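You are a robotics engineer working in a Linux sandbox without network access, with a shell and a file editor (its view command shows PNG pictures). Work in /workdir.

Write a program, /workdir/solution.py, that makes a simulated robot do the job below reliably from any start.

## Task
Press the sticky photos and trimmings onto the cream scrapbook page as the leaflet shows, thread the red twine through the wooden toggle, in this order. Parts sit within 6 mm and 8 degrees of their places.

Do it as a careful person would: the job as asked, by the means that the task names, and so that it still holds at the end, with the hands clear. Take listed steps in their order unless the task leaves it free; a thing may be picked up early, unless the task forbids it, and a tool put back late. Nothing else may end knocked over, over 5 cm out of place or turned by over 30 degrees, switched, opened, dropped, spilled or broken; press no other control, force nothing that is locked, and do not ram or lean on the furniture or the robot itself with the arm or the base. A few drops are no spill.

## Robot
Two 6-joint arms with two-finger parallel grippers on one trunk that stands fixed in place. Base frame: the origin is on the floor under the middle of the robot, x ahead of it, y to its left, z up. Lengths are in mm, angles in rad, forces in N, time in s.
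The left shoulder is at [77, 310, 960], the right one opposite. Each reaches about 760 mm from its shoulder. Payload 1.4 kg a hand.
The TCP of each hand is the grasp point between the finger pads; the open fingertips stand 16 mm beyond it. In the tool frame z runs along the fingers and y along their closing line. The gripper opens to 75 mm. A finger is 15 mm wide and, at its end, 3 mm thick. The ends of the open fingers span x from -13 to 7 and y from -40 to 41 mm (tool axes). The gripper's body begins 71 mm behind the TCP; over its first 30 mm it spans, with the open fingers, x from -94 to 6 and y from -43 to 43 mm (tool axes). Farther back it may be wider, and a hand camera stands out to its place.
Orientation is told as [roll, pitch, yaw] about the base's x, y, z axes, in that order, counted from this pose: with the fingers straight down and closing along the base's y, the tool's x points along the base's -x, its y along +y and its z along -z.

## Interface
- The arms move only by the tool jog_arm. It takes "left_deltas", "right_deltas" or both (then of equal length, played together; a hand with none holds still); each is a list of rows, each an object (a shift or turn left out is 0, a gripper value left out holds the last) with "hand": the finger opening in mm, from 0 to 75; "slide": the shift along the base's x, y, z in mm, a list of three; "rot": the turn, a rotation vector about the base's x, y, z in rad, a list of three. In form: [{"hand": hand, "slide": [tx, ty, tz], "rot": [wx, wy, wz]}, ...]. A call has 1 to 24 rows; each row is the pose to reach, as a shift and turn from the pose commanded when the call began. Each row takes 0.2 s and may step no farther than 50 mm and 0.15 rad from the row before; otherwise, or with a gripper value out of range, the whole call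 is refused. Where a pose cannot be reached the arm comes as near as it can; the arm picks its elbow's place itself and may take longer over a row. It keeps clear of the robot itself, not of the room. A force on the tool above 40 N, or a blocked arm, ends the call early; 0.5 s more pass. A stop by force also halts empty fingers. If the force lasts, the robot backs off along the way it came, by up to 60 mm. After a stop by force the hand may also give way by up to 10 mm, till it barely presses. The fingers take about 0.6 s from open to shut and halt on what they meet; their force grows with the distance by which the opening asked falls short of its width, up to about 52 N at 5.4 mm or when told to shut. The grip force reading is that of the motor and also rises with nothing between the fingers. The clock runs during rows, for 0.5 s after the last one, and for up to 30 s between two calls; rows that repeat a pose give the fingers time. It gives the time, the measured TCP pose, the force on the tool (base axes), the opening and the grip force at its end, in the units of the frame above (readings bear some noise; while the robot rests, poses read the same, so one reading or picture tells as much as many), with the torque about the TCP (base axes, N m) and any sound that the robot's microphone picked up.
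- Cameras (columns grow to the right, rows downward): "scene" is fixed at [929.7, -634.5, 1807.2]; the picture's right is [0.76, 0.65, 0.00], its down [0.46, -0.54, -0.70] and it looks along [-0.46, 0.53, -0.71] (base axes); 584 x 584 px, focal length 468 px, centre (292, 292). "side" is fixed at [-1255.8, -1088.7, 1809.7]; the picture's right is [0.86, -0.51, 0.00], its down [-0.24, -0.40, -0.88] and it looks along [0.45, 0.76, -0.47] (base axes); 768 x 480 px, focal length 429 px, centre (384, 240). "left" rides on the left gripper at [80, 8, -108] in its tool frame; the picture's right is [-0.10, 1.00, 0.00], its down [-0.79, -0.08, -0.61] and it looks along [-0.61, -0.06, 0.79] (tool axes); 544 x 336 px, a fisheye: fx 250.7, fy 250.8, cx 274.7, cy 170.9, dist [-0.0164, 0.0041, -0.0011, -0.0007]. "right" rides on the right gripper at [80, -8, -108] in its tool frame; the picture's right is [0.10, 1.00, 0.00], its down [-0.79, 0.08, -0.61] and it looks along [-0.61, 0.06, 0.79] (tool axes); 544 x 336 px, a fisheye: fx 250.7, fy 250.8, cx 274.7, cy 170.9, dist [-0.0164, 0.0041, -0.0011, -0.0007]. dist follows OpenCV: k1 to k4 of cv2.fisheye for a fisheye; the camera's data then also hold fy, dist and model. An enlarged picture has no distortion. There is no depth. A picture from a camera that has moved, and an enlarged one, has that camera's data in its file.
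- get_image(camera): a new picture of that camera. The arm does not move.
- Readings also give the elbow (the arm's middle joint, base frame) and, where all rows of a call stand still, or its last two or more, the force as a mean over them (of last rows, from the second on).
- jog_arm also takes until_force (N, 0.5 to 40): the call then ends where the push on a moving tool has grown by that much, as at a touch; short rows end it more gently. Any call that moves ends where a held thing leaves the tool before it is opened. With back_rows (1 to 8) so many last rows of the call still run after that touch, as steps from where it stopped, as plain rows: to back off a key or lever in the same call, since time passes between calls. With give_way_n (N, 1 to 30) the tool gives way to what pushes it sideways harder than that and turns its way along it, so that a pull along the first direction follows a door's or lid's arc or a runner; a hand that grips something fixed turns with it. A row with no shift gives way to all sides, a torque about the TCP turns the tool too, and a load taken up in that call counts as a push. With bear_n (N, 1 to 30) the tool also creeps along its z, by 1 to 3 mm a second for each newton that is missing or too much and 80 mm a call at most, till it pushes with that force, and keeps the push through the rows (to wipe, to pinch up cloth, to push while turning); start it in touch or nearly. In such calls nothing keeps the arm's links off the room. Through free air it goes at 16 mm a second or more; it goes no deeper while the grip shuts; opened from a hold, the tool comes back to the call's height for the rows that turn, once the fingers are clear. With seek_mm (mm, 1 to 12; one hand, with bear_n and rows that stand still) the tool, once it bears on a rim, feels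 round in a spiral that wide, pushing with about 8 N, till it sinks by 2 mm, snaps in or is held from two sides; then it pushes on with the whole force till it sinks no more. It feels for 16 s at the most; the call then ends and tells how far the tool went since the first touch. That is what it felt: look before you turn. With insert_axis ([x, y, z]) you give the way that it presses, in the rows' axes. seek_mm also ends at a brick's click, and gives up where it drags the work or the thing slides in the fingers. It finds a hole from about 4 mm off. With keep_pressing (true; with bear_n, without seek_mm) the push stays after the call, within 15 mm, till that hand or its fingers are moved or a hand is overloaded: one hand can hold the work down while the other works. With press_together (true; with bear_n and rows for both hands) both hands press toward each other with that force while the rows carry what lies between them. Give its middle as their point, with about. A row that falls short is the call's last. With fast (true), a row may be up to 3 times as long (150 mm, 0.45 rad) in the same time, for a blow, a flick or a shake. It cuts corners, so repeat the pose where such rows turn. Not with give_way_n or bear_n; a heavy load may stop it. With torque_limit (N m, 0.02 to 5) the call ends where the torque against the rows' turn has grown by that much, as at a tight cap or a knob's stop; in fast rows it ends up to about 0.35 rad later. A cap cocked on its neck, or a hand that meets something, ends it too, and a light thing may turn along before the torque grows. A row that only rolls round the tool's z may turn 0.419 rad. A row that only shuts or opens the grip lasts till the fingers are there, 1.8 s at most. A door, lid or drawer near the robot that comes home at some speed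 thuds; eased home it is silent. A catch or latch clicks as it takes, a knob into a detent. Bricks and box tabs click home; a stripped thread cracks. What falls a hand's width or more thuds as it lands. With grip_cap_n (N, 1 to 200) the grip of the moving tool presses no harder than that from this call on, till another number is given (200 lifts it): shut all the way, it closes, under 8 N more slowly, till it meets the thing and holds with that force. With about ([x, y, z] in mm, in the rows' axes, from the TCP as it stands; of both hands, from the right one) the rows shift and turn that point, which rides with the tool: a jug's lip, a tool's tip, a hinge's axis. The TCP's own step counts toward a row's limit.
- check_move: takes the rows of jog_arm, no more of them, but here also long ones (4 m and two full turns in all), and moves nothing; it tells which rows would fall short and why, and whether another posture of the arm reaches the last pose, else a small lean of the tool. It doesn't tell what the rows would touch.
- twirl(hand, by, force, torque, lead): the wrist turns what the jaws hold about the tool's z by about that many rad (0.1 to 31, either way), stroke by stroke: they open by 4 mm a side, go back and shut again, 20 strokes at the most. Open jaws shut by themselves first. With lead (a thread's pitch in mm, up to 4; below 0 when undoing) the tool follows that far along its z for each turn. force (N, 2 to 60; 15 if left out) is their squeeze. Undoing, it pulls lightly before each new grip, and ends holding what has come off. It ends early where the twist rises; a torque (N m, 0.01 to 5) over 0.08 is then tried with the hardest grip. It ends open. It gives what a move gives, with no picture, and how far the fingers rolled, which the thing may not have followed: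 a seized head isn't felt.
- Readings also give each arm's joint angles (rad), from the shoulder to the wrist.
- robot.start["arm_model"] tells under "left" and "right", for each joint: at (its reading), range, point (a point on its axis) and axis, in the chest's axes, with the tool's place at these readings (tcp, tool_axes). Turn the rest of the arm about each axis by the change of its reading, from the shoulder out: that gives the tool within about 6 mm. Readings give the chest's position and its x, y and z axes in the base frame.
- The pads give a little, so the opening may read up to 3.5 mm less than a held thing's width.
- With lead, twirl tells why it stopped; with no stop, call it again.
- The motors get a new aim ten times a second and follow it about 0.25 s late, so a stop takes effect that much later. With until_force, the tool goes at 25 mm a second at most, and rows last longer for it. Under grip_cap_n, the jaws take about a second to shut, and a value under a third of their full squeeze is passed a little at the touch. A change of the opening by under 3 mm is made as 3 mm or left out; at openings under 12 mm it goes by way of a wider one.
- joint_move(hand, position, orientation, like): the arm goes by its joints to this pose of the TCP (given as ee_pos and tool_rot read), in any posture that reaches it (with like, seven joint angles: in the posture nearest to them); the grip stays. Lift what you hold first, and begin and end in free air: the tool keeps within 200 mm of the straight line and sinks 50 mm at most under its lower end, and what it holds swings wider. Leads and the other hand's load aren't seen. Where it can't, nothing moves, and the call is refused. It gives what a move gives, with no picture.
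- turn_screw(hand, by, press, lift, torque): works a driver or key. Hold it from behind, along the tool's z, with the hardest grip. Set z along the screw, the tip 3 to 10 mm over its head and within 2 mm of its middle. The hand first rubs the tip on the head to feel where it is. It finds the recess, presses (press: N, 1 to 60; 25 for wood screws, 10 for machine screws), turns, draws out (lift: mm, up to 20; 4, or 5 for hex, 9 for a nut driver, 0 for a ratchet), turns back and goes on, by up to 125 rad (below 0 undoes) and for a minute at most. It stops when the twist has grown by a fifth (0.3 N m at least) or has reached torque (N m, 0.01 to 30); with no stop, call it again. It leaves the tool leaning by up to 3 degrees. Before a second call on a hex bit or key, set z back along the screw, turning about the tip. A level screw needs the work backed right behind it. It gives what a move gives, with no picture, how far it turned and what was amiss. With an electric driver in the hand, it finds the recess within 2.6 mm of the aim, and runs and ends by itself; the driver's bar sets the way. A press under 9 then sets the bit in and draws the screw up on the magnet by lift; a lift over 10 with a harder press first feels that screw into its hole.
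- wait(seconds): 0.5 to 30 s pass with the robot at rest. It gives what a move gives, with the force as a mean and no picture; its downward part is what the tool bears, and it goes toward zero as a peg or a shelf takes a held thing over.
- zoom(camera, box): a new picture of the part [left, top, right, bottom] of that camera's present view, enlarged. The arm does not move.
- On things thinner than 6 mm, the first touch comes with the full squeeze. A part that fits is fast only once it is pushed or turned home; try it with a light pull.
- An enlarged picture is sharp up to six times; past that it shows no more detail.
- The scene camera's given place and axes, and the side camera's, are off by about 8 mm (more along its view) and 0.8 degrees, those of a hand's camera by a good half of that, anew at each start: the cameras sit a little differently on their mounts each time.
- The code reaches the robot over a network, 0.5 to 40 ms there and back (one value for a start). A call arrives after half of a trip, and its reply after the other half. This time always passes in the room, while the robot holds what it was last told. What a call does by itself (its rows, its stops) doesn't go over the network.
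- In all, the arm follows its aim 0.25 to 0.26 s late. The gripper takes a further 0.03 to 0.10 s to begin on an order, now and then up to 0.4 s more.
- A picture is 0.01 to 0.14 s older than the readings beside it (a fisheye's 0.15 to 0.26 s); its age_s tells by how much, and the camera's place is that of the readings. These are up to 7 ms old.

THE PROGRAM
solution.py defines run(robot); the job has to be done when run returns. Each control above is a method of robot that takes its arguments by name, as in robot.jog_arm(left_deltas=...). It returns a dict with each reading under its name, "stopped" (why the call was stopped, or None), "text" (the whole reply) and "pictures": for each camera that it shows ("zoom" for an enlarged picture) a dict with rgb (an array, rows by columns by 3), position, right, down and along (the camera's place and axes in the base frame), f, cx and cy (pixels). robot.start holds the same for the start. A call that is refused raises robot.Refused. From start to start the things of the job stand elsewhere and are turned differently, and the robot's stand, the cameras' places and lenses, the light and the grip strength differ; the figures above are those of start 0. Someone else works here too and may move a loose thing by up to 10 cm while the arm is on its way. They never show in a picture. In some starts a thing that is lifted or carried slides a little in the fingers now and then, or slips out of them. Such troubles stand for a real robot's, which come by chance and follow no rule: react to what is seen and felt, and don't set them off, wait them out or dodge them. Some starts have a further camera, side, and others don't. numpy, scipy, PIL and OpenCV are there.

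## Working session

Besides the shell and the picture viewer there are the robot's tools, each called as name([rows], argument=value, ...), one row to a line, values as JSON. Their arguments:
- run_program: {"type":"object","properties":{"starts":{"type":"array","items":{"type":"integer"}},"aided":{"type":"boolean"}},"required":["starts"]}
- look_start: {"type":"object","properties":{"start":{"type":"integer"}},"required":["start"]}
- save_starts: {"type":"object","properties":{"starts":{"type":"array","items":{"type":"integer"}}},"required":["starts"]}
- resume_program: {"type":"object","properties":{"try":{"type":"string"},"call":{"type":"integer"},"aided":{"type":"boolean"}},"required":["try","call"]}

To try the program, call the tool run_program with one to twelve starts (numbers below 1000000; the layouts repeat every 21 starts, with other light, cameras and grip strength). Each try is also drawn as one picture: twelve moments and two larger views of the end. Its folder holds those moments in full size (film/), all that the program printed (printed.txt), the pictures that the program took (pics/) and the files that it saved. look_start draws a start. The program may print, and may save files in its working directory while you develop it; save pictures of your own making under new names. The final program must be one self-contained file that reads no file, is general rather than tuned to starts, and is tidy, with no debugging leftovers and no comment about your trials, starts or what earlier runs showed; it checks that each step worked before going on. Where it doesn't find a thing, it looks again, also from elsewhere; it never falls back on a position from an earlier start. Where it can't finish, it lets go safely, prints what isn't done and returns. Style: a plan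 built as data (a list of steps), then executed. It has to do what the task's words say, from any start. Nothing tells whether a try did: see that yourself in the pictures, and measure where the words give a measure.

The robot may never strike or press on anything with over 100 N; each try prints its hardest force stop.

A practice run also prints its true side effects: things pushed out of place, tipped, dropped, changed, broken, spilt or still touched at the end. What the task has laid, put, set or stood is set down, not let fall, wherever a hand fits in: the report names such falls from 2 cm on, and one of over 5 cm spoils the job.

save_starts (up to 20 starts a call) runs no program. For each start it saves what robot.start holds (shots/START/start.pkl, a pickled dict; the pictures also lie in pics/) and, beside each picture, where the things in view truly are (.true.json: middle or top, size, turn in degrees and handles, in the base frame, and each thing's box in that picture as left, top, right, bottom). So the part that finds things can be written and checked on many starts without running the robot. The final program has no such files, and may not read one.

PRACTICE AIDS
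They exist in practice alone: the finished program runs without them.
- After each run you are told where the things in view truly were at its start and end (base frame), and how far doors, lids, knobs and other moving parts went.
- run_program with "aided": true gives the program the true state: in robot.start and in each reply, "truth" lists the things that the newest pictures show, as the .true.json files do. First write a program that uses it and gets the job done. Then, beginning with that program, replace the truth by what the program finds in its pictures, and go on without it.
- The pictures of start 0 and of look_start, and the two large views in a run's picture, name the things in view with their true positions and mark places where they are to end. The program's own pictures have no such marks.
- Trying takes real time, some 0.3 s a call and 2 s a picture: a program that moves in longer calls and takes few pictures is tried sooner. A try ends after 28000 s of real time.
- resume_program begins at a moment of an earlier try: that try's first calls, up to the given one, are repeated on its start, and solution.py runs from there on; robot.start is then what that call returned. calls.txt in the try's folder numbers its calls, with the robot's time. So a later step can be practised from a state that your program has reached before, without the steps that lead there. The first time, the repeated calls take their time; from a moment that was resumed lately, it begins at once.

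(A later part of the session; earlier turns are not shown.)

```bash
cd /workdir; cat src/e_arm.py
```

```text
# ---------------------------------------------------------------- arms

# A hand's own frame is at the middle of the fingers' flat ends: x away from the camera, y along the
# closing line, z back along the fingers.
FINGERS_DOWN = np.diag([-1.0, 1.0, -1.0])
HAND_IN_TOOL = frame(FINGERS_DOWN, (2, 0, 16))
END_HALF = 5.0                                                 # half the length of a finger's flat end
FRICTION = np.array([1.5, 15, 6, 4, 5, 4.0]) * 1e-3            # rad by which each joint trails its command
STIFFNESS = np.array([80, 80, 80, 40, 10, 10]) * 1e3           # N mm per rad
SMALLEST_STEP = np.array([0.5, 1, 1, 2, 3, 4]) * 1e-3
GD, GF = 0.4, 0.12
WORKING_JOINTS = np.array([0, 1, 1, 1, np.pi / 2, 0])


class Linkage:
    """The kinematics of an arm in the base frame, from the robot's own description."""

    def __init__(self, start, side):
        model = start["arm_model"][side]
        chest = frame(np.array(start["chest axes"]).T, start["chest position"])
        moving = [i for i, (low, high) in enumerate(model["range"]) if high > low]
        self.zero, self.limits = np.array(model["at"])[moving], np.array(model["range"])[moving]
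        self.points = apply(chest, model["point"])[moving]
        self.axes = unit(np.array(model["axis"])[moving] @ chest[:3, :3].T)
        tool = chest @ frame(np.array(model["tool_axes"]).T, model["tcp"])
        self.hand = frame(Rotation.from_matrix(tool[:3, :3]).as_matrix(), tool[:3, 3]) @ HAND_IN_TOOL
        self.wrist = self.points[5] + self.axes[5] * (self.axes[5] @ (self.points[4] - self.points[5]))

    def forward(self, joints):
        """The hand's pose and its Jacobian."""
        rotation, shift, points, axes = np.eye(3), np.zeros(3), [], []
        for axis, point, angle in zip(self.axes, self.points, joints - self.zero):
            points.append(rotation @ point + shift)
            axes.append(rotation @ axis)
            rotation = rotation @ turn(axis * angle)
            shift = points[-1] - rotation @ point
        pose = frame(rotation, shift) @ self.hand
        return pose, np.vstack([np.cross(axes, pose[:3, 3] - points).T, np.transpose(axes)])

    def inverse(self, pose):
        """The joints for a pose, elbow up, and the reach to spare (below zero if it falls short)."""
        (base, shoulder, elbow, knuckle), (upright, hinge, _, _, tilt, roll) = self.points[:4], self.axes
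        moved = pose @ inv(self.hand)
        swing = angle_about(upright, self.wrist - base, apply(moved, self.wrist) - base)
        back = turn(-swing * upright)
        wrist, rotation = base + back @ (apply(moved, self.wrist) - base), back @ moved[:3, :3]
        lean = np.arcsin(np.clip([hinge @ rotation @ roll, hinge @ roll], -1, 1))
        sideways = (lean[0] - lean[1]) * np.sign(np.cross(tilt, roll) @ hinge)
        pitch = angle_about(hinge, turn(sideways * tilt) @ roll, rotation @ roll)
        spin = angle_about(roll, tilt, (turn(pitch * hinge) @ turn(sideways * tilt)).T @ rotation @ tilt)
        span = wrist - turn(pitch * hinge) @ (self.wrist - knuckle) - shoulder
        upper, fore = elbow - shoulder, knuckle - elbow
        cosine = (span @ span - upper @ upper - fore @ fore) / (2 * norm(upper) * norm(fore))
        bend = np.arccos(np.clip(cosine, -1, 1)) - angle_about(hinge, upper, fore)
        lift = angle_about(hinge, upper + turn(bend * hinge) @ fore, span)
        joints = self.zero + [swing, lift, bend, pitch - lift - bend, sideways, spin]
        middle = self.limits.mean(1)
        return middle + wrap(joints - middle, 2 * np.pi), norm(upper) + norm(fore) - norm(span)


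class Arm:
    """Moves a hand in the board frame, and learns from each picture how its readings err."""

    # Spreads of the errors: joint zeros, sag, joint gains, the hand, the board, and a local remainder.
    LOCAL = np.array([1.2] * 3 + [0.004] * 3)
    SPREADS = np.r_[[0.025] * 5, 0.05, [0.02] * 4, [0.006] * 6, [1.5] * 3, [0.01] * 3,
                    15, 15, 15, 0.003, 0.003, 0.025, LOCAL]

    def __init__(self, robot, side):
        self.robot, self.side = robot, side
        self.linkage = Linkage(robot.start, side)
        self.board = np.eye(4)
        self.errors, self.doubt = np.zeros(len(self.SPREADS)), np.diag(self.SPREADS ** 2)
        self.droop, self.friction = np.zeros(6), FRICTION
        self.read(robot.start)
        self.command, self.aim = self.reading, self.joints
        self.overview = View(robot.start["pictures"][side])
        self.camera = inv(self.reading) @ self.overview.told

    def read(self, reply):
        rotation = Rotation.from_euler("xyz", reply[f"{self.side}_tool_rot"]).as_matrix() @ FINGERS_DOWN
        self.reading = frame(rotation, reply[f"{self.side}_ee_pos"]) @ HAND_IN_TOOL
        self.joints = self.linkage.inverse(self.reading)[0]
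        self.opening = reply[f"{self.side}_gripper_width"]
        self.force = np.array(reply.get(f"{self.side}_mean force", reply[f"{self.side}_wrist_force"]))

    # -- where the hand truly is

    def error_model(self, joints):
        """The hand's pose by the readings, and how each error would move it."""
        pose, jacobian = self.linkage.forward(joints)
        pose, spin = inv(self.board) @ pose, np.kron(np.eye(2), self.board[:3, :3].T)
        jacobian = spin @ jacobian
        load = -(jacobian[2] + np.cross(jacobian[3:].T, pose[:3, :3] @ (30, 0, 80))[:, 2]) / 400
        board = np.eye(6)
        board[:3, 3:] = np.cross(np.eye(3), pose[:3, 3]).T
        return pose, np.hstack([jacobian, (jacobian * load)[:, 1:5], jacobian * (joints - WORKING_JOINTS),
                                np.kron(np.eye(2), pose[:3, :3]), board, np.eye(6)])

    @property
    def pose(self):
        pose, model = self.error_model(self.joints)
        return nudged(pose, model @ self.errors)

    def solve(self, pose):
        """The joint readings at which the hand truly has a pose, and the reach to spare."""
        joints, spare = self.linkage.inverse(self.board @ pose)
        for _ in range(2):
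            joints, spare = self.linkage.inverse(self.board @ nudged(pose, -self.error_model(joints)[1] @ self.errors))
        low, high = self.linkage.limits.T
        return joints, min(spare, 100 * (joints - low).min(), 100 * (high - joints).min())

    def reaches(self, pose, spare=12):
        return self.solve(pose)[1] > spare

    def bearing(self, point):
        """The direction of a point from the shoulder, in degrees."""
        x, y, _ = point - apply(inv(self.board), self.linkage.points[0])
        return np.degrees(np.arctan2(y, x))

    def picture(self, around=None):
        """A picture from where the hand is believed to be, enlarged around some points if given."""
        if around is None:
            view = View(self.robot.get_image(camera=self.side)["pictures"][self.side])
        else:
            self.overview.pose = self.pose @ self.camera
            view = View(self.robot.zoom(camera=self.side, box=self.overview.box(around))["pictures"]["zoom"])
        view.pose = self.pose @ self.camera
        return view

    def hide_fingers(self, view):
        half = self.opening / 2
        for side in (1, -1):
            corners = [(-7, -1, -1), (-7, 5, -1), (7, -1, -1), (7, 5, -1), (-9, 9, 15), (22, -1, 15), (-9, -1, 15),
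                       (-9, 32, 65), (-9, -1, 65), (60, -1, 65), (60, 32, 65)]
            view.hide(apply(self.pose, [(x, side * (half + y), z) for x, y, z in corners]))
        view.hide(apply(self.pose, [(x, y, z) for x in (-5, 90) for y in (-75, 75) for z in (72, 120)]))

    def look(self):
        """Takes a picture and corrects the belief about the hand's pose by the marks in it."""
        view = self.picture()
        self.hide_fingers(view)
        believed, model = self.pose, self.error_model(self.joints)[1]
        lever = np.eye(6)
        lever[:3, 3:] = np.cross(np.eye(3), view.pose[:3, 3] - believed[:3, 3]).T
        spread = lever @ (model @ self.doubt @ model.T + np.diag(self.LOCAL ** 2)) @ lever.T
        fine = ((1, 5), (2, 3), (2, 2))
        if np.trace(spread[:3, :3]) > 150:
            searches = [((0, 50), (0, 25), (0, 12), (1, 10)) + fine, ((0, 25), (1, 14), (1, 8)) + fine]
        else:
            searches = [fine, ((0, 14), (1, 8)) + fine]
        fits = [fit_camera(view, view.pose, view.pose, spread, stages) for stages in searches]
        camera, information, met, telling = max(fits, key=lambda fit: fit[2] + 3 * fit[3])
        view.located = met > 60 and telling > 10
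        if view.located:
            noise = inv(lever.T @ information @ lever + np.diag(0.01 / self.LOCAL ** 2)) * 0.5
            surprise = gap(camera @ inv(self.camera), believed)
            gain = self.doubt @ model.T @ inv(model @ self.doubt @ model.T + noise)
            self.errors = self.errors + gain @ surprise
            self.doubt = self.doubt - gain @ model @ self.doubt
            view.pose = self.pose @ self.camera
        return view

    def find_fingertips(self):
        """Places the camera on the hand by where the fingertips show at two openings."""
        rows, values = [np.array([[0, 0, 0, 1.0]])], [[1.65]]
        for opening in (30, 75):
            self.grip(opening)
            view = self.picture(apply(self.pose, [(-END_HALF, y, 0) for y in (-55, 55)]))
            for side in (1, -1):
                corner = np.array([-END_HALF, side * self.opening / 2, 0])
                ray = self.camera[:3, :3] @ fingertip_ray(view, view.pixels(corner + (0, side * 1.65, 0), self.camera))
                off_ray = np.eye(3) - np.outer(ray, ray)
                rows.append(np.c_[off_ray, -side * off_ray[:, 1]])
                values.append(off_ray @ corner)
        rows, values = np.vstack(rows), np.hstack(values)
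        answer = np.linalg.lstsq(rows, values, rcond=None)[0]
        if np.abs(rows @ answer - values).max() > 0.8 or norm(answer[:3] - self.camera[:3, 3]) > 20:
            raise Failed("the fingertips do not show where they can be")
        self.camera = frame(self.camera[:3, :3], answer[:3])

    # -- moving

    def jog(self, aims, opening=None, **options):
        """Commands the joints to each aim in turn; False if the robot ended that early."""
        poses, before = [self.command], self.reading
        for aim in aims:
            last, change = poses[-1], gap(self.linkage.forward(aim)[0], poses[-1])
            count = 1 + int(max(norm(change[:3]) / 45, norm(change[3:]) / 0.14))
            poses += [nudged(last, change * (k + 1) / count) for k in range(count)]
        complete = True
        while complete and len(poses) > 1:
            tools = [pose @ inv(HAND_IN_TOOL) for pose in poses[:25]]
            rows = [{"slide": c[:3].tolist(), "rot": c[3:].tolist()} for c in (gap(t, tools[0]) for t in tools[1:])]
            if opening is not None:
                rows = [dict(row, hand=float(np.clip(opening, 0, 75))) for row in rows]
            reply = self.robot.jog_arm(**{f"{self.side}_deltas": rows}, **options)
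            self.read(reply)
            complete = not reply["stopped"] and "out of reach" not in reply["text"]
            if complete:
                poses = poses[len(rows):]
            elif "now the measured one" in reply["text"]:
                poses = [self.reading]
            else:
                way = [nudged(a, gap(b, a) * k / 10) for a, b in zip(poses, poses[1:25]) for k in range(11)]
                poses = [min(way, key=lambda pose: norm(gap(pose, self.reading) * [1, 1, 1, 50, 50, 50]))]
        self.command = poses[0]
        self.aim = self.linkage.inverse(self.command)[0]
        kept = np.exp(-0.03 - norm(gap(self.reading, before) * [1, 1, 1, 100, 100, 100]) / 150)
        fade = np.r_[np.ones(len(self.errors) - 6), [kept] * 6]
        self.errors, self.doubt = fade * self.errors, self.doubt * np.outer(fade, fade)
        self.doubt[-6:, -6:] += np.diag((1 - kept ** 2) * self.LOCAL ** 2)
        return complete

    def follow(self, path, opening=None, learn=True):
        """Runs through joint positions with the command leading by as much as each joint trails."""
        aims, held, before = [], self.joints, self.pose
        for joints in path:
            way = np.sign(joints - held) * (np.abs(joints - held) > SMALLEST_STEP)
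            held = np.where(way, joints, held)
            aims.append(np.clip(held + way * self.friction + self.droop, *self.linkage.limits.T))
        complete = self.jog([*aims, aims[-1]], opening)
        if complete and learn:
            short, near = way ** 2 * (held - self.joints), norm(gap(self.pose, before)[:3]) < 15
            self.droop = np.clip(self.droop + GD * short, -0.03, 0.03)
            self.friction = np.clip(self.friction + near * GF * way * short, 0.3 * FRICTION, 2 * FRICTION)
        return complete

    def line(self, pose, step):
        """Joint positions along the straight way to a pose."""
        start = self.pose
        change = gap(pose, start)
        count = 1 + int(max(norm(change[:3]) / step, norm(change[3:]) / 0.1))
        path, spare = zip(*(self.solve(nudged(start, change * (k + 1) / count)) for k in range(count)))
        if min(spare) < 0:
            raise Failed(f"the way is out of the {self.side} arm's reach")
        return path

    def move(self, pose, step=30.0, within=None, opening=None, learn=True):
        """Goes straight to a pose, and corrects what is left till it is within a distance of it."""
        complete = self.follow(self.line(pose, step), opening, learn)
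        for _ in range(6 if within else 0):
            if not complete or norm(gap(pose, self.pose) * [1, 1, 1, 30, 30, 30]) < within:
                break
            complete = self.follow(self.line(pose, step))
        return complete

    def grip(self, opening, **options):
        return self.jog([self.aim] * 4, opening, **options)

    def push(self, force):
        """Bears on what the hand touches with a force (N, board axes)."""
        torque = (self.board[:3, :3] @ force) @ self.linkage.forward(self.joints)[1][:3]
        lead = torque / STIFFNESS + np.tanh(torque / 200) * FRICTION + self.droop
        shares = (0.25, 0.5, 0.75, 1, 1, 1, 1, 1)
        return self.jog([self.aim + share * (self.joints + lead - self.aim) for share in shares])

    def vantage(self, point, distance, above=0.0):
        """A pose from which the camera has a point some degrees off the fingertips, on their open side."""
        sight = attitude(pitch=-above) @ unit(-self.camera[:3, 3])
        for pitch in range(0, 46, 5):
            for swing in (0, 15, -15):
                rotation = attitude(self.bearing(point) + swing, pitch)
                pose = frame(rotation, point - rotation @ (distance * sight + self.camera[:3, 3]))
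                if pose[2, 3] > 45 and self.reaches(pose):
                    return pose
        return None

    def park(self):
        point = self.linkage.points[0] * [1, 1, 0] + (220, 130 if self.side == "left" else -130, 960)
        self.move(inv(self.board) @ frame(point=point), step=40)
```

```bash
cd /workdir; cat dev/x_survey.py dev/lib.py dev/replay.py dev/sheet.py dev/t10.py
```

```text
import pickle,time
LOG=[]
CALLS=[]
np.set_printoptions(precision=1,suppress=True,linewidth=170)
class Spy:
    def __init__(s,robot):
        pickle.dump({k:v for k,v in robot.start.items() if k!='pictures'},open('start.pkl','wb')); s.r=robot; s.start=robot.start; s.Refused=robot.Refused; s.n=0
    def __getattr__(s,k):
        f=getattr(s.r,k)
        def g(**kw):
            s.n+=1
            t0=time.time(); r=f(**kw); r['real']=time.time()-t0
            open('progress.txt','a').write('%d %s t=%s real=%.1f\n'%(s.n,k,r.get('t'),r['real']))
            if r['real']>25: raise SystemExit('slow call %d'%s.n)
            CALLS.append((s.n,k,kw,{a:b for a,b in r.items() if a not in('pictures',)}))
            if r.get('stopped'): print('   STOP',s.n,k,r['stopped'])
            return r
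        return g
def dump():
    pickle.dump(LOG,open('log.pkl','wb')); pickle.dump(CALLS,open('calls.pkl','wb'))
def survey(robot):
    arms={s:Arm(robot,s) for s in('left','right')}
    for a in arms.values(): a.park()
    v=View(robot.get_image(camera='scene')['pictures']['scene'])
    board=search_board(v)
    z=View(robot.zoom(camera='scene',box=v.box(apply(board,at_height(rectangle(190,190),0))))['pictures']['zoom'])
    b2=fit_board(z,board)
    T={t['name']:t for t in robot.start['truth']}
    page=np.array(T['wooden toggle']['centre'])+[75,-220,-18]
    print('board',board[:3,3]-page,heading(board),b2[:3,3]-page,heading(b2))
    for a in arms.values(): a.board=b2
    return arms,page,z
def calibrate(a):
    a.move(a.vantage(np.array([0,0,2.]),270),step=40)
    c=a.camera[:3,3].copy(); a.find_fingertips(); p=a.pose; v=a.look()
    print(a.side,'cam',a.camera[:3,3]-c,v.located,gap(a.pose,p)*[1,1,1,57,57,57])
def tr(name,page):
    for c in CALLS[::-1]:
        for t in c[3].get('truth',[]):
            if name in t['name']: return np.r_[np.array(t['centre'])-page,t.get('yaw',0)+90,t.get('tilt',0)]
def shot(a,key,around=None):
    v=a.look(); LOG.append((key+' raw',v.lens,v.pose,v.hidden,a.pose,a.opening))
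    if around is not None:
        z=a.picture(around); a.hide_fingers(z); LOG.append((key+' zoom',z.lens,z.pose,z.hidden,a.pose,a.opening))
def hand_at(a,P,yaw=0,h=0.5,pitches=range(0,41,5),spare=14):
    for pt in pitches:
        H=P@frame(attitude(yaw,pt),(0,0,h+5*np.sin(np.radians(pt))))
        if a.reaches(H,spare) and a.reaches(shifted(H,(0,0,30)),spare-4): return H,pt
def extra():
    r=CALLS[-1][3]
    return {k:v for k,v in r.items() if not k.startswith(('real','taken','left_','right_','chest','truth','text','stopped','stops',"right joints","left joints"))}
import pickle,glob,sys,json,time,os
sys.path.insert(0,'/workdir/dev')
from replay import *
exec(''.join(open(f).read() for f in sorted(glob.glob('/workdir/src/*.py'))))
np.set_printoptions(precision=1,suppress=True,linewidth=190)
SPOT={'lighthouse':(100,310),'big':(100,215),'title':(5,270),'wooden':(-75,220),'blue':(-75,310),'pier':(100,-215),'yellow':(-5,-215),'pink':(40,-305),'fair':(115,-310),'journaling':(-90,-300),'green':(-90,-205)}
spot=lambda p:lying(*SPOT[p.name.split()[0]],8)
class Stub:
    def __init__(s,n):
        s.start=pickle.load(open(f'/workdir/shots/{n}/start.pkl','rb'))
        T={t['name']:t for f in glob.glob(f'/workdir/shots/{n}/pics/*true.json') for t in json.load(open(f))['things']}
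        s.page=np.array(T['wooden toggle']['centre'])+[75,-220,-18]
    def get_image(s,camera): return s.start
def logview(e):
    v=View(e[1]); v.pose=e[2]
    if e[3] is not None: v.hidden=e[3]
    return v
import pickle,glob,json,cv2,os,numpy as np
class Refused(Exception): pass
def load_pic(f):
    d=json.load(open(f)); d={k:(np.array(v) if isinstance(v,list) else v) for k,v in d.items()}
    d['rgb']=np.ascontiguousarray(cv2.imread(f[:-4]+'png')[...,::-1]); return d
class End(Exception): pass
class Replay:
    Refused=Refused
    def __init__(s,run):
        d=f'runs/{run}'; s.C=pickle.load(open(d+'/calls.pkl','rb')); s.i=0
        fs=sorted((f for f in glob.glob(d+'/pics/*.json') if 'true' not in f),key=lambda f:int(os.path.basename(f).split('_')[0]))
        first=[f for f in fs if os.path.basename(f).startswith('000_')]; s.P=[f for f in fs if f not in first]; s.p=0
        if os.path.exists(d+'/start.pkl'): s.start=pickle.load(open(d+'/start.pkl','rb'))
        else: s.start=pickle.load(open('shots/%s/start.pkl'%run.split('start')[1],'rb'))
        s.start['pictures']={os.path.basename(f)[4:-5]:load_pic(f) for f in first}
        if 'truth' not in s.start and os.path.exists('shots/%s'%run.split('start')[1]): s.start['truth']=[t for f in glob.glob('shots/%s/pics/*true.json'%run.split('start')[1]) for t in json.load(open(f))['things']]
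    def __getattr__(s,k):
        def g(**kw):
            if s.i>=len(s.C): raise End()
            n,kk,_,r=s.C[s.i]; s.i+=1
            if kk!=k: raise End(f'call {n}: recorded {kk}, asked {k}')
            r=dict(r)
            if k in('zoom','get_image'):
                r['pictures']={('zoom' if k=='zoom' else kw['camera']):load_pic(s.P[s.p])}; s.p+=1
            return r
        return g
def overlay(v,scale=2,extra=()):
    im=cv2.resize(v.rgb,None,fx=scale,fy=scale,interpolation=cv2.INTER_CUBIC)
    for pts,c in extra:
        for p in v.pixels(np.array(pts,float)):
            if abs(p).max()<5000: cv2.circle(im,tuple(int(x) for x in ((p+.5)*scale-.5)*8),8,c,-1,cv2.LINE_AA,3)
    return np.ascontiguousarray(im[::-1,::-1])
def save(name,ims,cols):
    ims=list(ims); h=max(i.shape[0] for i in ims); w=max(i.shape[1] for i in ims)
    ims=[np.pad(i,((0,h-i.shape[0]),(0,w-i.shape[1]),(0,0))) for i in ims]
    while len(ims)%cols: ims.append(ims[0]*0)
    cv2.imwrite(name,np.vstack([np.hstack(ims[i:i+cols]) for i in range(0,len(ims),cols)])[...,::-1])
import pickle,sys,cv2,numpy as np
# usage: sheet.py run out cols size filter...
L=pickle.load(open(f'runs/{sys.argv[1]}/log.pkl','rb')); cols=int(sys.argv[3]); S=int(sys.argv[4]); f=sys.argv[5:]
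T=[]
for i,e in enumerate(L):
    k=str(e[0])
    if not f or any((x in k) if not x.isdigit() else int(x)==i for x in f):
        im=np.ascontiguousarray(e[1]['rgb'][::-1,::-1]); h,w=im.shape[:2]
        t=np.zeros((S,S,3),np.uint8); r=cv2.resize(im,(S,int(h*S/w)),interpolation=cv2.INTER_AREA if S<w else cv2.INTER_CUBIC); t[:len(r)]=r
        cv2.putText(t,f'{i} {k}',(4,16),0,.5,(0,255,0),1,cv2.LINE_AA); T.append(t)
while len(T)%cols: T.append(T[0]*0)
cv2.imwrite(sys.argv[2],np.vstack([np.hstack(T[i:i+cols]) for i in range(0,len(T),cols)])[...,::-1])
exec(open('dev/lib.py').read())
V=[]
for n in range(20):
    r=Stub(n)
    for s in('left','right'):
        a=Arm(r,s); a.board=frame(point=r.page); p=a.pose; t=time.time(); v=a.look()
        print(n,s,v.located,gap(a.pose,p)*[1,1,1,57,57,57],round(time.time()-t,2))
        if v.located: V.append(((n,s),v.lens,v.pose,v.hidden))
pickle.dump(V,open('/tmp/startviews.pkl','wb'))
save('pics/s.png',[overlay(logview(e),1,[(MARKS[MARKS[:,7]==0,:3],(0,255,0))]) for e in V[:12]],3)
```

```bash
cd /workdir; cat dev/x1.py dev/x3.py; python3 - <<'E'
import pickle
for r in ['008_start0','008_start2','010_start0','013_start0','019_start15']:
    L=pickle.load(open(f'runs/{r}/log.pkl','rb'))
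    print(r,[(i,e[0]) for i,e in enumerate(L)] if isinstance(L,list) else type(L))
E
cat start0/pics/000_left.true.json 2>/dev/null | head -c 1500; ls start0/pics shots/0/pics
```

```text
def run(robot):
    arms,page,z=survey(robot)
    LOG.append(('scene',z.lens,z.pose,None))
    for s,spots in(('right',[(100,-215,0),(-5,-215,0),(45,-305,0),(115,-310,0),(-90,-300,-90),(-90,-205,0)]),('left',[(-75,220,0),(-75,310,0),(5,270,-90),(100,215,0),(100,310,0),(85,482,0)])):
        a=arms[s]; calibrate(a)
        for x,y,yaw in spots:
            for pt in range(0,40,5):
                P=frame(attitude(yaw,pt),(x,y,45 if y<400 else 25))
                if a.reaches(P): break
            a.move(shifted(P,(0,0,0)) if y<400 else shifted(P,(0,0,25)))
            e0=gap(P,a.pose)[:3]; p=a.pose; v=a.look(); d=gap(a.pose,p)*[1,1,1,57,57,57]
            LOG.append(((s,x,y,'raw'),v.lens,v.pose,v.hidden))
            es=[]
            for i in range(3):
                a.move(P); es.append(norm(gap(P,a.pose)[:3]))
            p=a.pose; v=a.look(); d2=gap(a.pose,p)[:3]
            zz=a.picture(at_height(rectangle(45,45 if yaw==0 else 85)+(x,y),15 if y<400 else -10)); a.hide_fingers(zz)
            LOG.append(((s,x,y,'zoom'),zz.lens,zz.pose,zz.hidden))
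            print(s[0],x,y,pt,v.located,'first',e0,'look',d,'iter',np.array(es),'look2',d2)
        if s=='left': a.move(shifted(a.pose,(0,0,40)))
        a.park()
    pickle.dump(LOG,open('log.pkl','wb'))
def run(robot):
    robot=Spy(robot)
    try: main(robot)
    finally: dump()
def resid(a):
    e,d,p=a.errors.copy(),a.doubt.copy(),a.pose
    a.doubt=d.copy(); a.doubt[-6:,-6:]+=np.diag(a.LOCAL**2)*4
    a.look(); r=gap(a.pose,p)*[1,1,1,1e3,1e3,1e3]; a.errors,a.doubt=e,d; return r
def main(robot):
    arms,page,z=survey(robot)
    a=arms['left']; calibrate(a)
    P=frame(attitude(-6,30),(14,-92,35)); a.move(P); a.move(P); a.look()
    for d in((0,150,0),(0,-10,0),(0,10,0),(0,0,30),(0,0,-20),(-30,0,0),(10,0,0)):
        a.move(shifted(P,d)); a.move(P); p=a.pose; r=resid(a); a.read(robot.wait(seconds=1)); print(d,r,gap(a.pose,p)[:3],resid(a))
    # leaflet
    for P in(frame(attitude(-30,45),(40,-20,90)),):
        a.move(P); v=a.picture(); LOG.append(('leaf raw',v.lens,v.pose,None))
        for y in(-60,-100):
            zz=a.picture(np.array([(310,y+dy,z) for dy in(-70,70) for z in(0,110)])); LOG.append(('leaf zoom',zz.lens,zz.pose,None))
    name='toggle'
    def say(s): print(robot.n,s,a.pose[:3,3],'cmd',gap(a.command,a.reading)[:3],'F',a.force,tr(name,page),{k:v for k,v in extra().items() if k!='t'} or '',flush=True)
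    a.move(frame(attitude(0,15),(60,400,60)));a.move(frame(attitude(0,15),(70,482,20))); shot(a,'twine',at_height(rectangle(60,40)+(110,482),-8))
    P,Q,w=lying(-75,220,8),lying(-80,88,2,0),60
    bx=lambda P:apply(P,[(x,y,z) for x in(-10,10) for y in(-26,26) for z in(0,22)])
    H,pt=hand_at(a,P,h=8,pitches=[20],yaw=0)
    a.move(shifted(H,(0,0,50)),opening=w); a.move(shifted(H,(0,0,30))); shot(a,'toggle',bx(P))
    a.move(shifted(H,(0,0,12))); a.move(H,within=1.5); say('down')
    a.grip(0,grip_cap_n=10); say('shut')
    a.move(shifted(H,(0,0,25))); G=Q@inv(P)@H
    a.move(shifted(G,(0,0,30))); shot(a,'held',bx(shifted(Q,(0,0,30))))
    a.move(shifted(G,(0,0,3)),within=1.5); a.move(shifted(G,(0,0,-2)),learn=False); say('set'); a.grip(w); a.move(shifted(G,(0,0,30))); shot(a,'set',bx(Q))
    def nudge(sg):
        t=tr(name,page); T=lying(t[0],t[1]-sg*34,14)
        a.move(shifted(T,(0,0,25)),opening=0); a.grip(0); a.move(T,within=2); out=[]; y0=a.reading[1,3]
        for k in range(1,10):
            a.jog([a.linkage.inverse(shifted(a.command,(0,2*sg,0)))[0]]*2); out.append((round(gap(a.command,a.reading)[1],1),tr(name,page)[1]))
            if abs(tr(name,page)[1]-t[1])>2.5: break
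        print('nudge',np.array(out).T,tr(name,page))
        a.move(T); a.move(shifted(T,(0,0,25)))
    nudge(1)
    t=tr(name,page); T=lying(t[0],t[1],22,0)
    a.move(shifted(T,(0,0,20)),opening=0); a.move(shifted(T,(0,0,5)),within=1.5); a.move(shifted(T,(0,0,-1)),learn=False)
    a.push((0,0,-18)); say('push'); robot.wait(seconds=2); say('wait')
    a.move(shifted(T,(0,0,25)),learn=False)
    nudge(-1)
shots/0/pics:
000_left.json
000_left.png
000_left.true.json
000_right.json
000_right.png
000_right.true.json
000_scene.json
000_scene.png
000_scene.true.json
000_side.json
000_side.png
000_side.true.json

start0/pics:
000_left.json
000_left.png
000_right.json
000_right.png
000_scene.json
000_scene.png
000_side.json
000_side.pngTraceback (most recent call last):
  File "<stdin>", line 4, in <module>
KeyError: 0
```

View /workdir/start0/pics/000_scene.png

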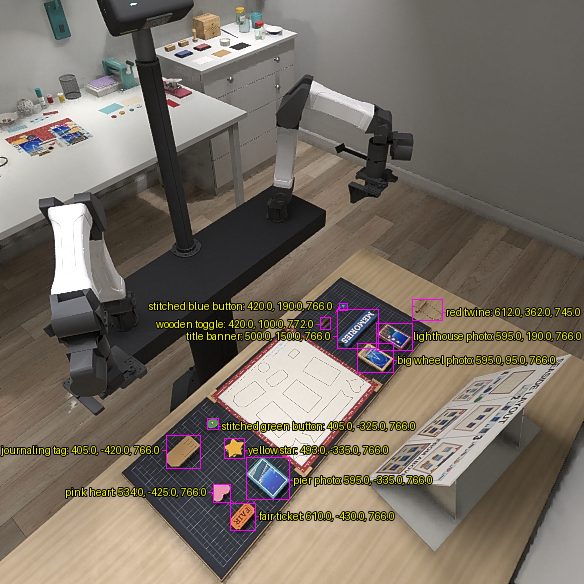

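```bash
cd /workdir; python3 - <<'E'
import pickle
for r in ['010_start0','013_start0','019_start15']:
    L=pickle.load(open(f'runs/{r}/log.pkl','rb'))
    print(r,[(i,e[0]) for i,e in enumerate(L)])
E
python3 dev/sheet.py 010_start0 pics/s.png 4 380 zoom; cat shots/0/pics/000_scene.true.json | head -c 2500
```

```text
010_start0 [(0, 'scene'), (1, ('right', 100, -215, 'raw')), (2, ('right', 100, -215, 'zoom')), (3, ('right', -5, -215, 'raw')), (4, ('right', -5, -215, 'zoom')), (5, ('right', 45, -305, 'raw')), (6, ('right', 45, -305, 'zoom')), (7, ('right', 115, -310, 'raw')), (8, ('right', 115, -310, 'zoom')), (9, ('right', -90, -300, 'raw')), (10, ('right', -90, -300, 'zoom')), (11, ('right', -90, -205, 'raw')), (12, ('right', -90, -205, 'zoom')), (13, ('left', -75, 220, 'raw')), (14, ('left', -75, 220, 'zoom')), (15, ('left', -75, 310, 'raw')), (16, ('left', -75, 310, 'zoom')), (17, ('left', 5, 270, 'raw')), (18, ('left', 5, 270, 'zoom')), (19, ('left', 100, 215, 'raw')), (20, ('left', 100, 215, 'zoom')), (21, ('left', 100, 310, 'raw')), (22, ('left', 100, 310, 'zoom')), (23, ('left', 85, 482, 'raw')), (24, ('left', 85, 482, 'zoom'))]
013_start0 [(0, 'over raw'), (1, 'over zoom'), (2, 'down raw'), (3, 'down zoom'), (4, 'shut raw'), (5, 'shut zoom'), (6, 'lifted raw'), (7, 'lifted zoom'), (8, 'carried raw'), (9, 'carried zoom'), (10, 'low raw'), (11, 'low zoom'), (12, 'set raw'), (13, 'set zoom'), (14, 'away raw'), (15, 'away zoom'), (16, 'again raw'), (17, 'again zoom'), (18, 'pressed raw'), (19, 'pressed raw'), (20, 'pressed raw'), (21, 'pressed raw')]
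019_start15 [(0, 'leaf raw'), (1, 'leaf zoom'), (2, 'leaf zoom'), (3, 'twine raw'), (4, 'twine zoom'), (5, 'toggle raw'), (6, 'toggle zoom'), (7, 'held raw'), (8, 'held zoom'), (9, 'set raw'), (10, 'set zoom')]
{"time_s": 0.0, "things": [{"name": "big wheel photo", "centre": [595.0, 95.0, 766.0], "size": [54.0, 82.0, 7.0], "yaw": -90.0, "tilt": 0, "foot_top_z": [762.0, 769.0], "box": [357, 343, 393, 372]}, {"name": "pier photo", "centre": [595.0, -335.0, 766.0], "size": [54.0, 82.0, 7.0], "yaw": -90.0, "tilt": 0, "foot_top_z": [762.0, 769.0], "box": [246, 457, 289, 499]}, {"name": "lighthouse photo", "centre": [595.0, 190.0, 766.0], "size": [54.0, 82.0, 7.0], "yaw": -90.0, "tilt": 0, "foot_top_z": [762.0, 769.0], "box": [376, 323, 412, 350]}, {"name": "title banner", "centre": [500.0, 150.0, 766.0], "size": [156.0, 34.0, 7.0], "yaw": -90.0, "tilt": 0, "foot_top_z": [762.0, 769.0], "box": [337, 309, 378, 348]}, {"name": "journaling tag", "centre": [405.0, -420.0, 766.0], "size": [76.0, 42.0, 7.0], "yaw": -90.0, "tilt": 0, "foot_top_z": [762.0, 769.0], "box": [166, 435, 200, 468]}, {"name": "fair ticket", "centre": [610.0, -430.0, 766.0], "size": [54.0, 28.0, 7.0], "yaw": -90.0, "tilt": 0, "foot_top_z": [762.0, 769.0], "box": [230, 503, 255, 530]}, {"name": "pink heart", "centre": [534.0, -425.0, 766.0], "size": [42.0, 38.0, 7.0], "yaw": -90.0, "tilt": 0, "foot_top_z": [762.0, 769.0], "box": [213, 484, 230, 502]}, {"name": "yellow star", "centre": [493.0, -335.0, 766.0], "size": [48.0, 45.0, 7.0], "yaw": -90.0, "tilt": 0, "foot_top_z": [762.0, 769.0], "box": [224, 438, 244, 458]}, {"name": "stitched green button", "centre": [405.0, -325.0, 766.0], "size": [28.0, 28.0, 8.0], "yaw": -90.0, "tilt": 0, "foot_top_z": [762.0, 770.0], "box": [207, 418, 218, 429]}, {"name": "stitched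 blue button", "centre": [420.0, 190.0, 766.0], "size": [24.0, 24.0, 8.0], "yaw": -90.0, "tilt": 0, "foot_top_z": [762.0, 770.0], "box": [339, 303, 347, 310]}, {"name": "wooden toggle", "centre": [420.0, 100.0, 772.0], "size": [40.0, 16.0, 20.0], "yaw": -90.0, "tilt": 0, "foot_top_z": [762.0, 782.0], "box": [320, 317, 330, 329]}, {"name": "red twine", "centre": [612.0, 362.0, 745.0], "corners": [[561.0, 379.0, 741.0], [561.0, 345.0, 741.0], [652.0, 349.0, 741.0], [652.0, 376.0, 741.0]], "top_z": 751.0, "box": [412, 299, 442, 320]}]}
```

View /workdir/pics/s.png

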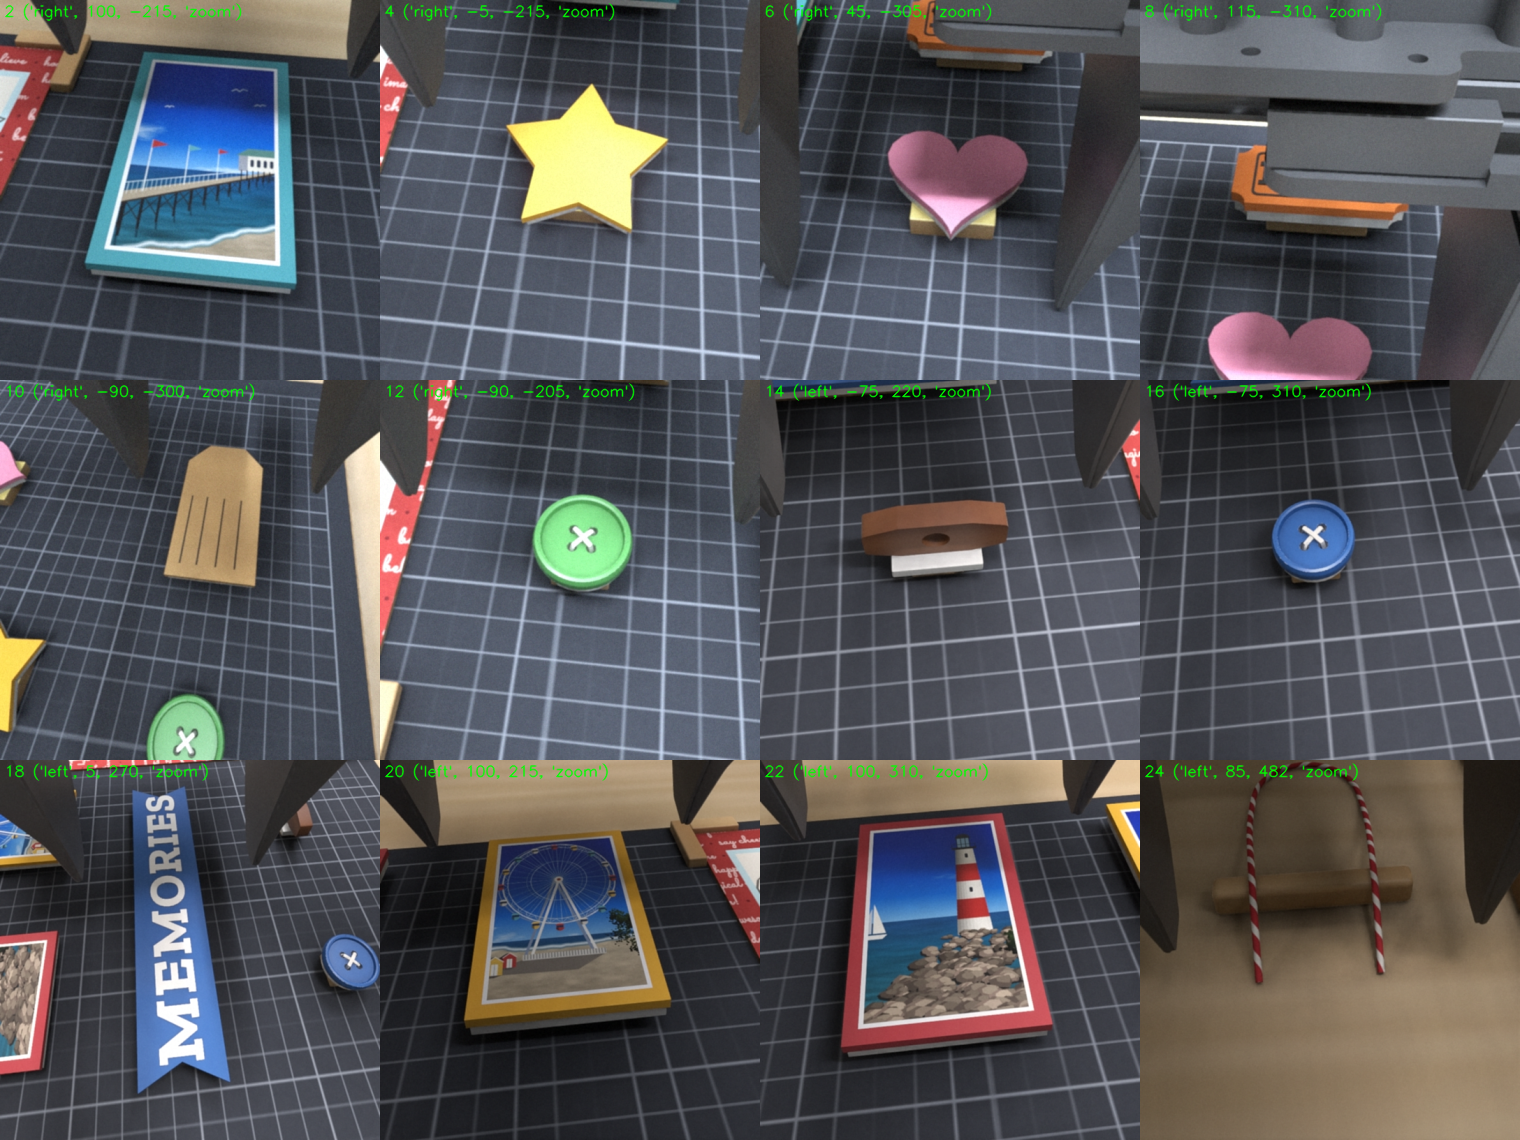

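```bash
cd /workdir; python3 dev/sheet.py 013_start0 pics/s.png 4 380 1 3 5 7 9 11 13 15; python3 dev/sheet.py 019_start15 pics/s2.png 3 500 2 3 4 6 8 10
```

```text
(no output)
```

View /workdir/pics/s.png

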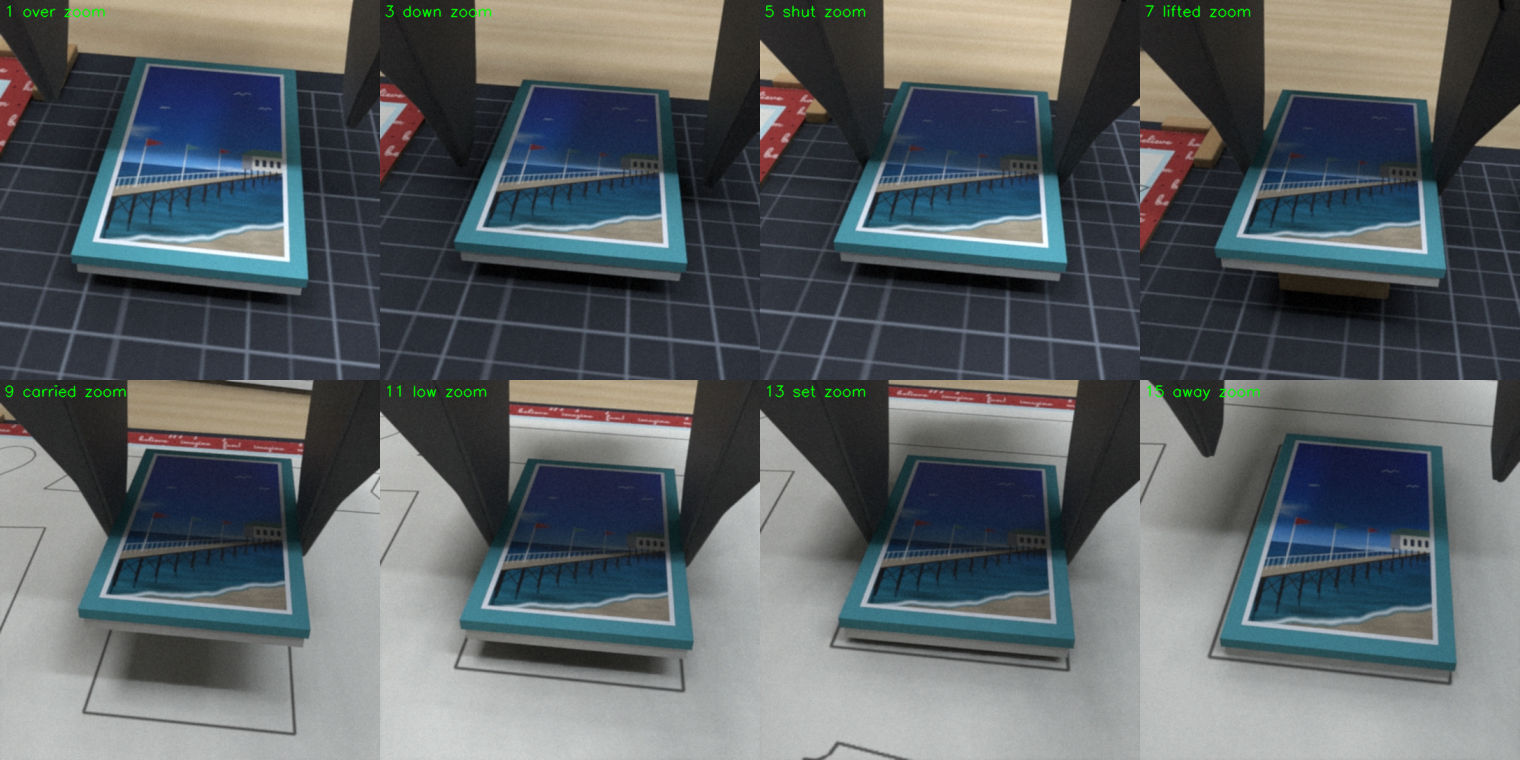

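View /workdir/pics/s2.png

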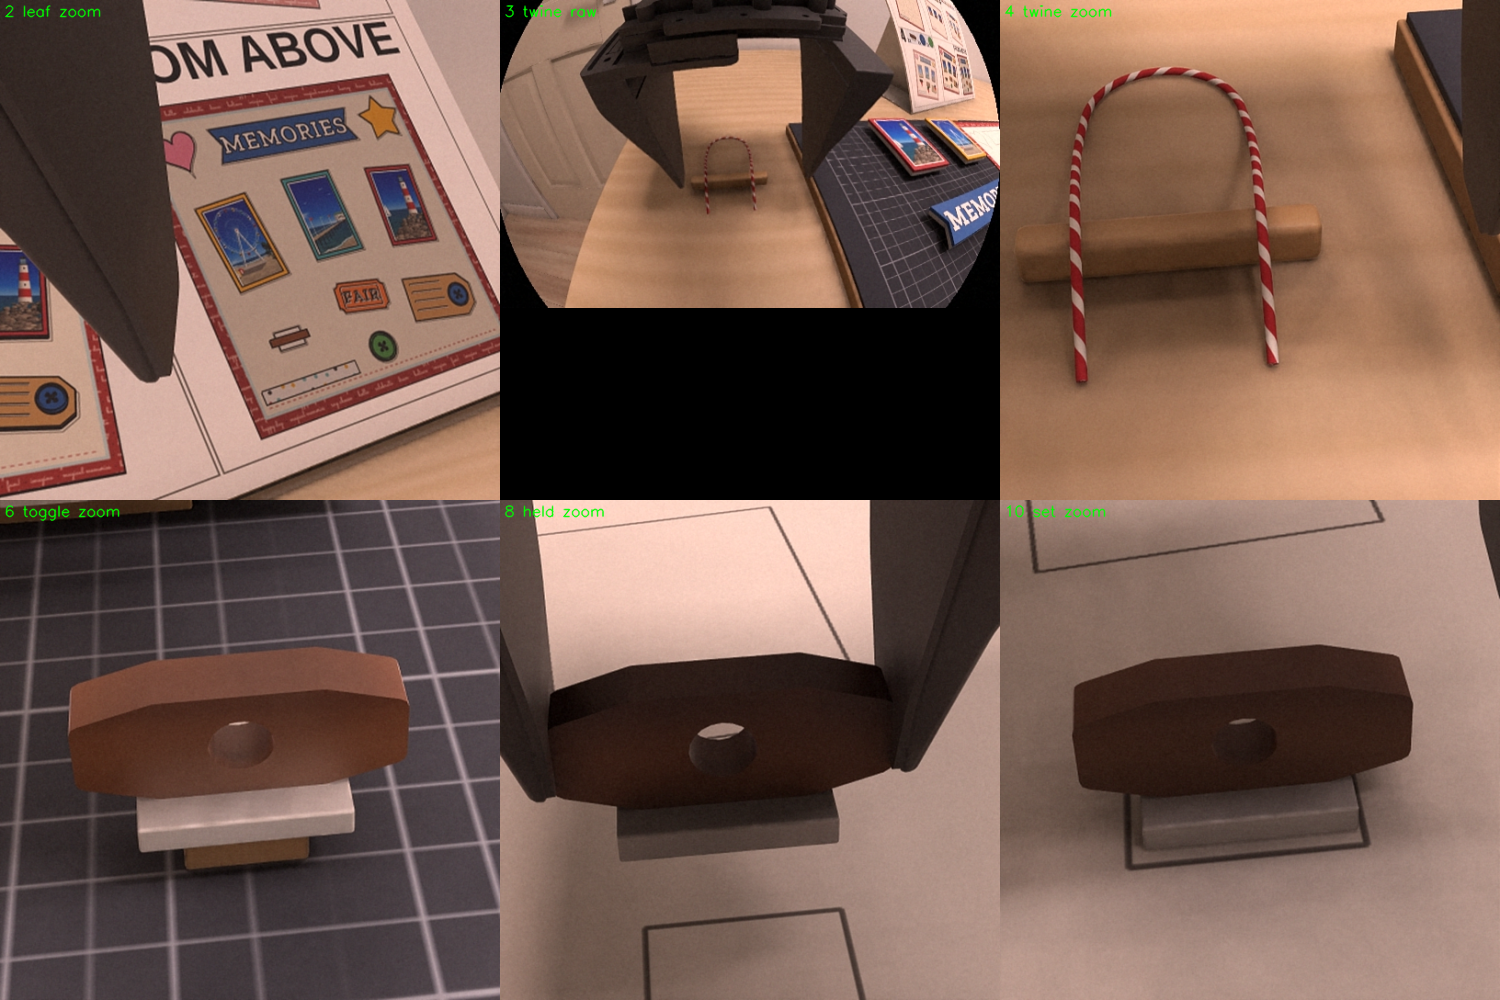

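```bash
cd /workdir; ls pics; ls runs/00[3-7]*/pics | head -80
```

```text
m.png
m1.png
m2.png
mos754.png
mos756.png
mos769.png
mosaic0.png
s.png
s13.png
s2.png
scenes0.png
scenes1.png
runs/003_start0/pics:
000_left.json
000_left.png
000_right.json
000_right.png
000_scene.json
000_scene.png
000_side.json
000_side.png
001_zoom.json
001_zoom.png
002_zoom.json
002_zoom.png
003_zoom.json
003_zoom.png
004_zoom.json
004_zoom.png
005_zoom.json
005_zoom.png
007_right.json
007_right.png
008_zoom.json
008_zoom.png
011_left.json
011_left.png
012_zoom.json
012_zoom.png

runs/004_start0/pics:
000_left.json
000_left.png
000_right.json
000_right.png
000_scene.json
000_scene.png
000_side.json
000_side.png
002_right.json
002_right.png
003_zoom.json
003_zoom.png
004_zoom.json
004_zoom.png
005_zoom.json
005_zoom.png
006_zoom.json
006_zoom.png
007_zoom.json
007_zoom.png
008_zoom.json
008_zoom.png
009_zoom.json
009_zoom.png

runs/005_start0/pics:
000_left.json
000_left.png
000_right.json
000_right.png
000_scene.json
000_scene.png
000_side.json
000_side.png
003_right.json
003_right.png
004_zoom.json
004_zoom.png
005_zoom.json
005_zoom.png

runs/006_start0/pics:
000_left.json
000_left.png
000_right.json
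000_right.png
000_scene.json
000_scene.png
000_side.json
000_side.png
003_right.json
```

```bash
cd /workdir; python3 - <<'E'
import cv2,glob,numpy as np
fs=sorted(glob.glob('runs/004_start0/pics/*zoom.png'))
ims=[cv2.resize(cv2.imread(f)[::-1,::-1],(500,500)) for f in fs[:6]]
cv2.imwrite('pics/s.png',np.vstack([np.hstack(ims[:3]),np.hstack(ims[3:6])]))
E
```

```text
(no output)
```

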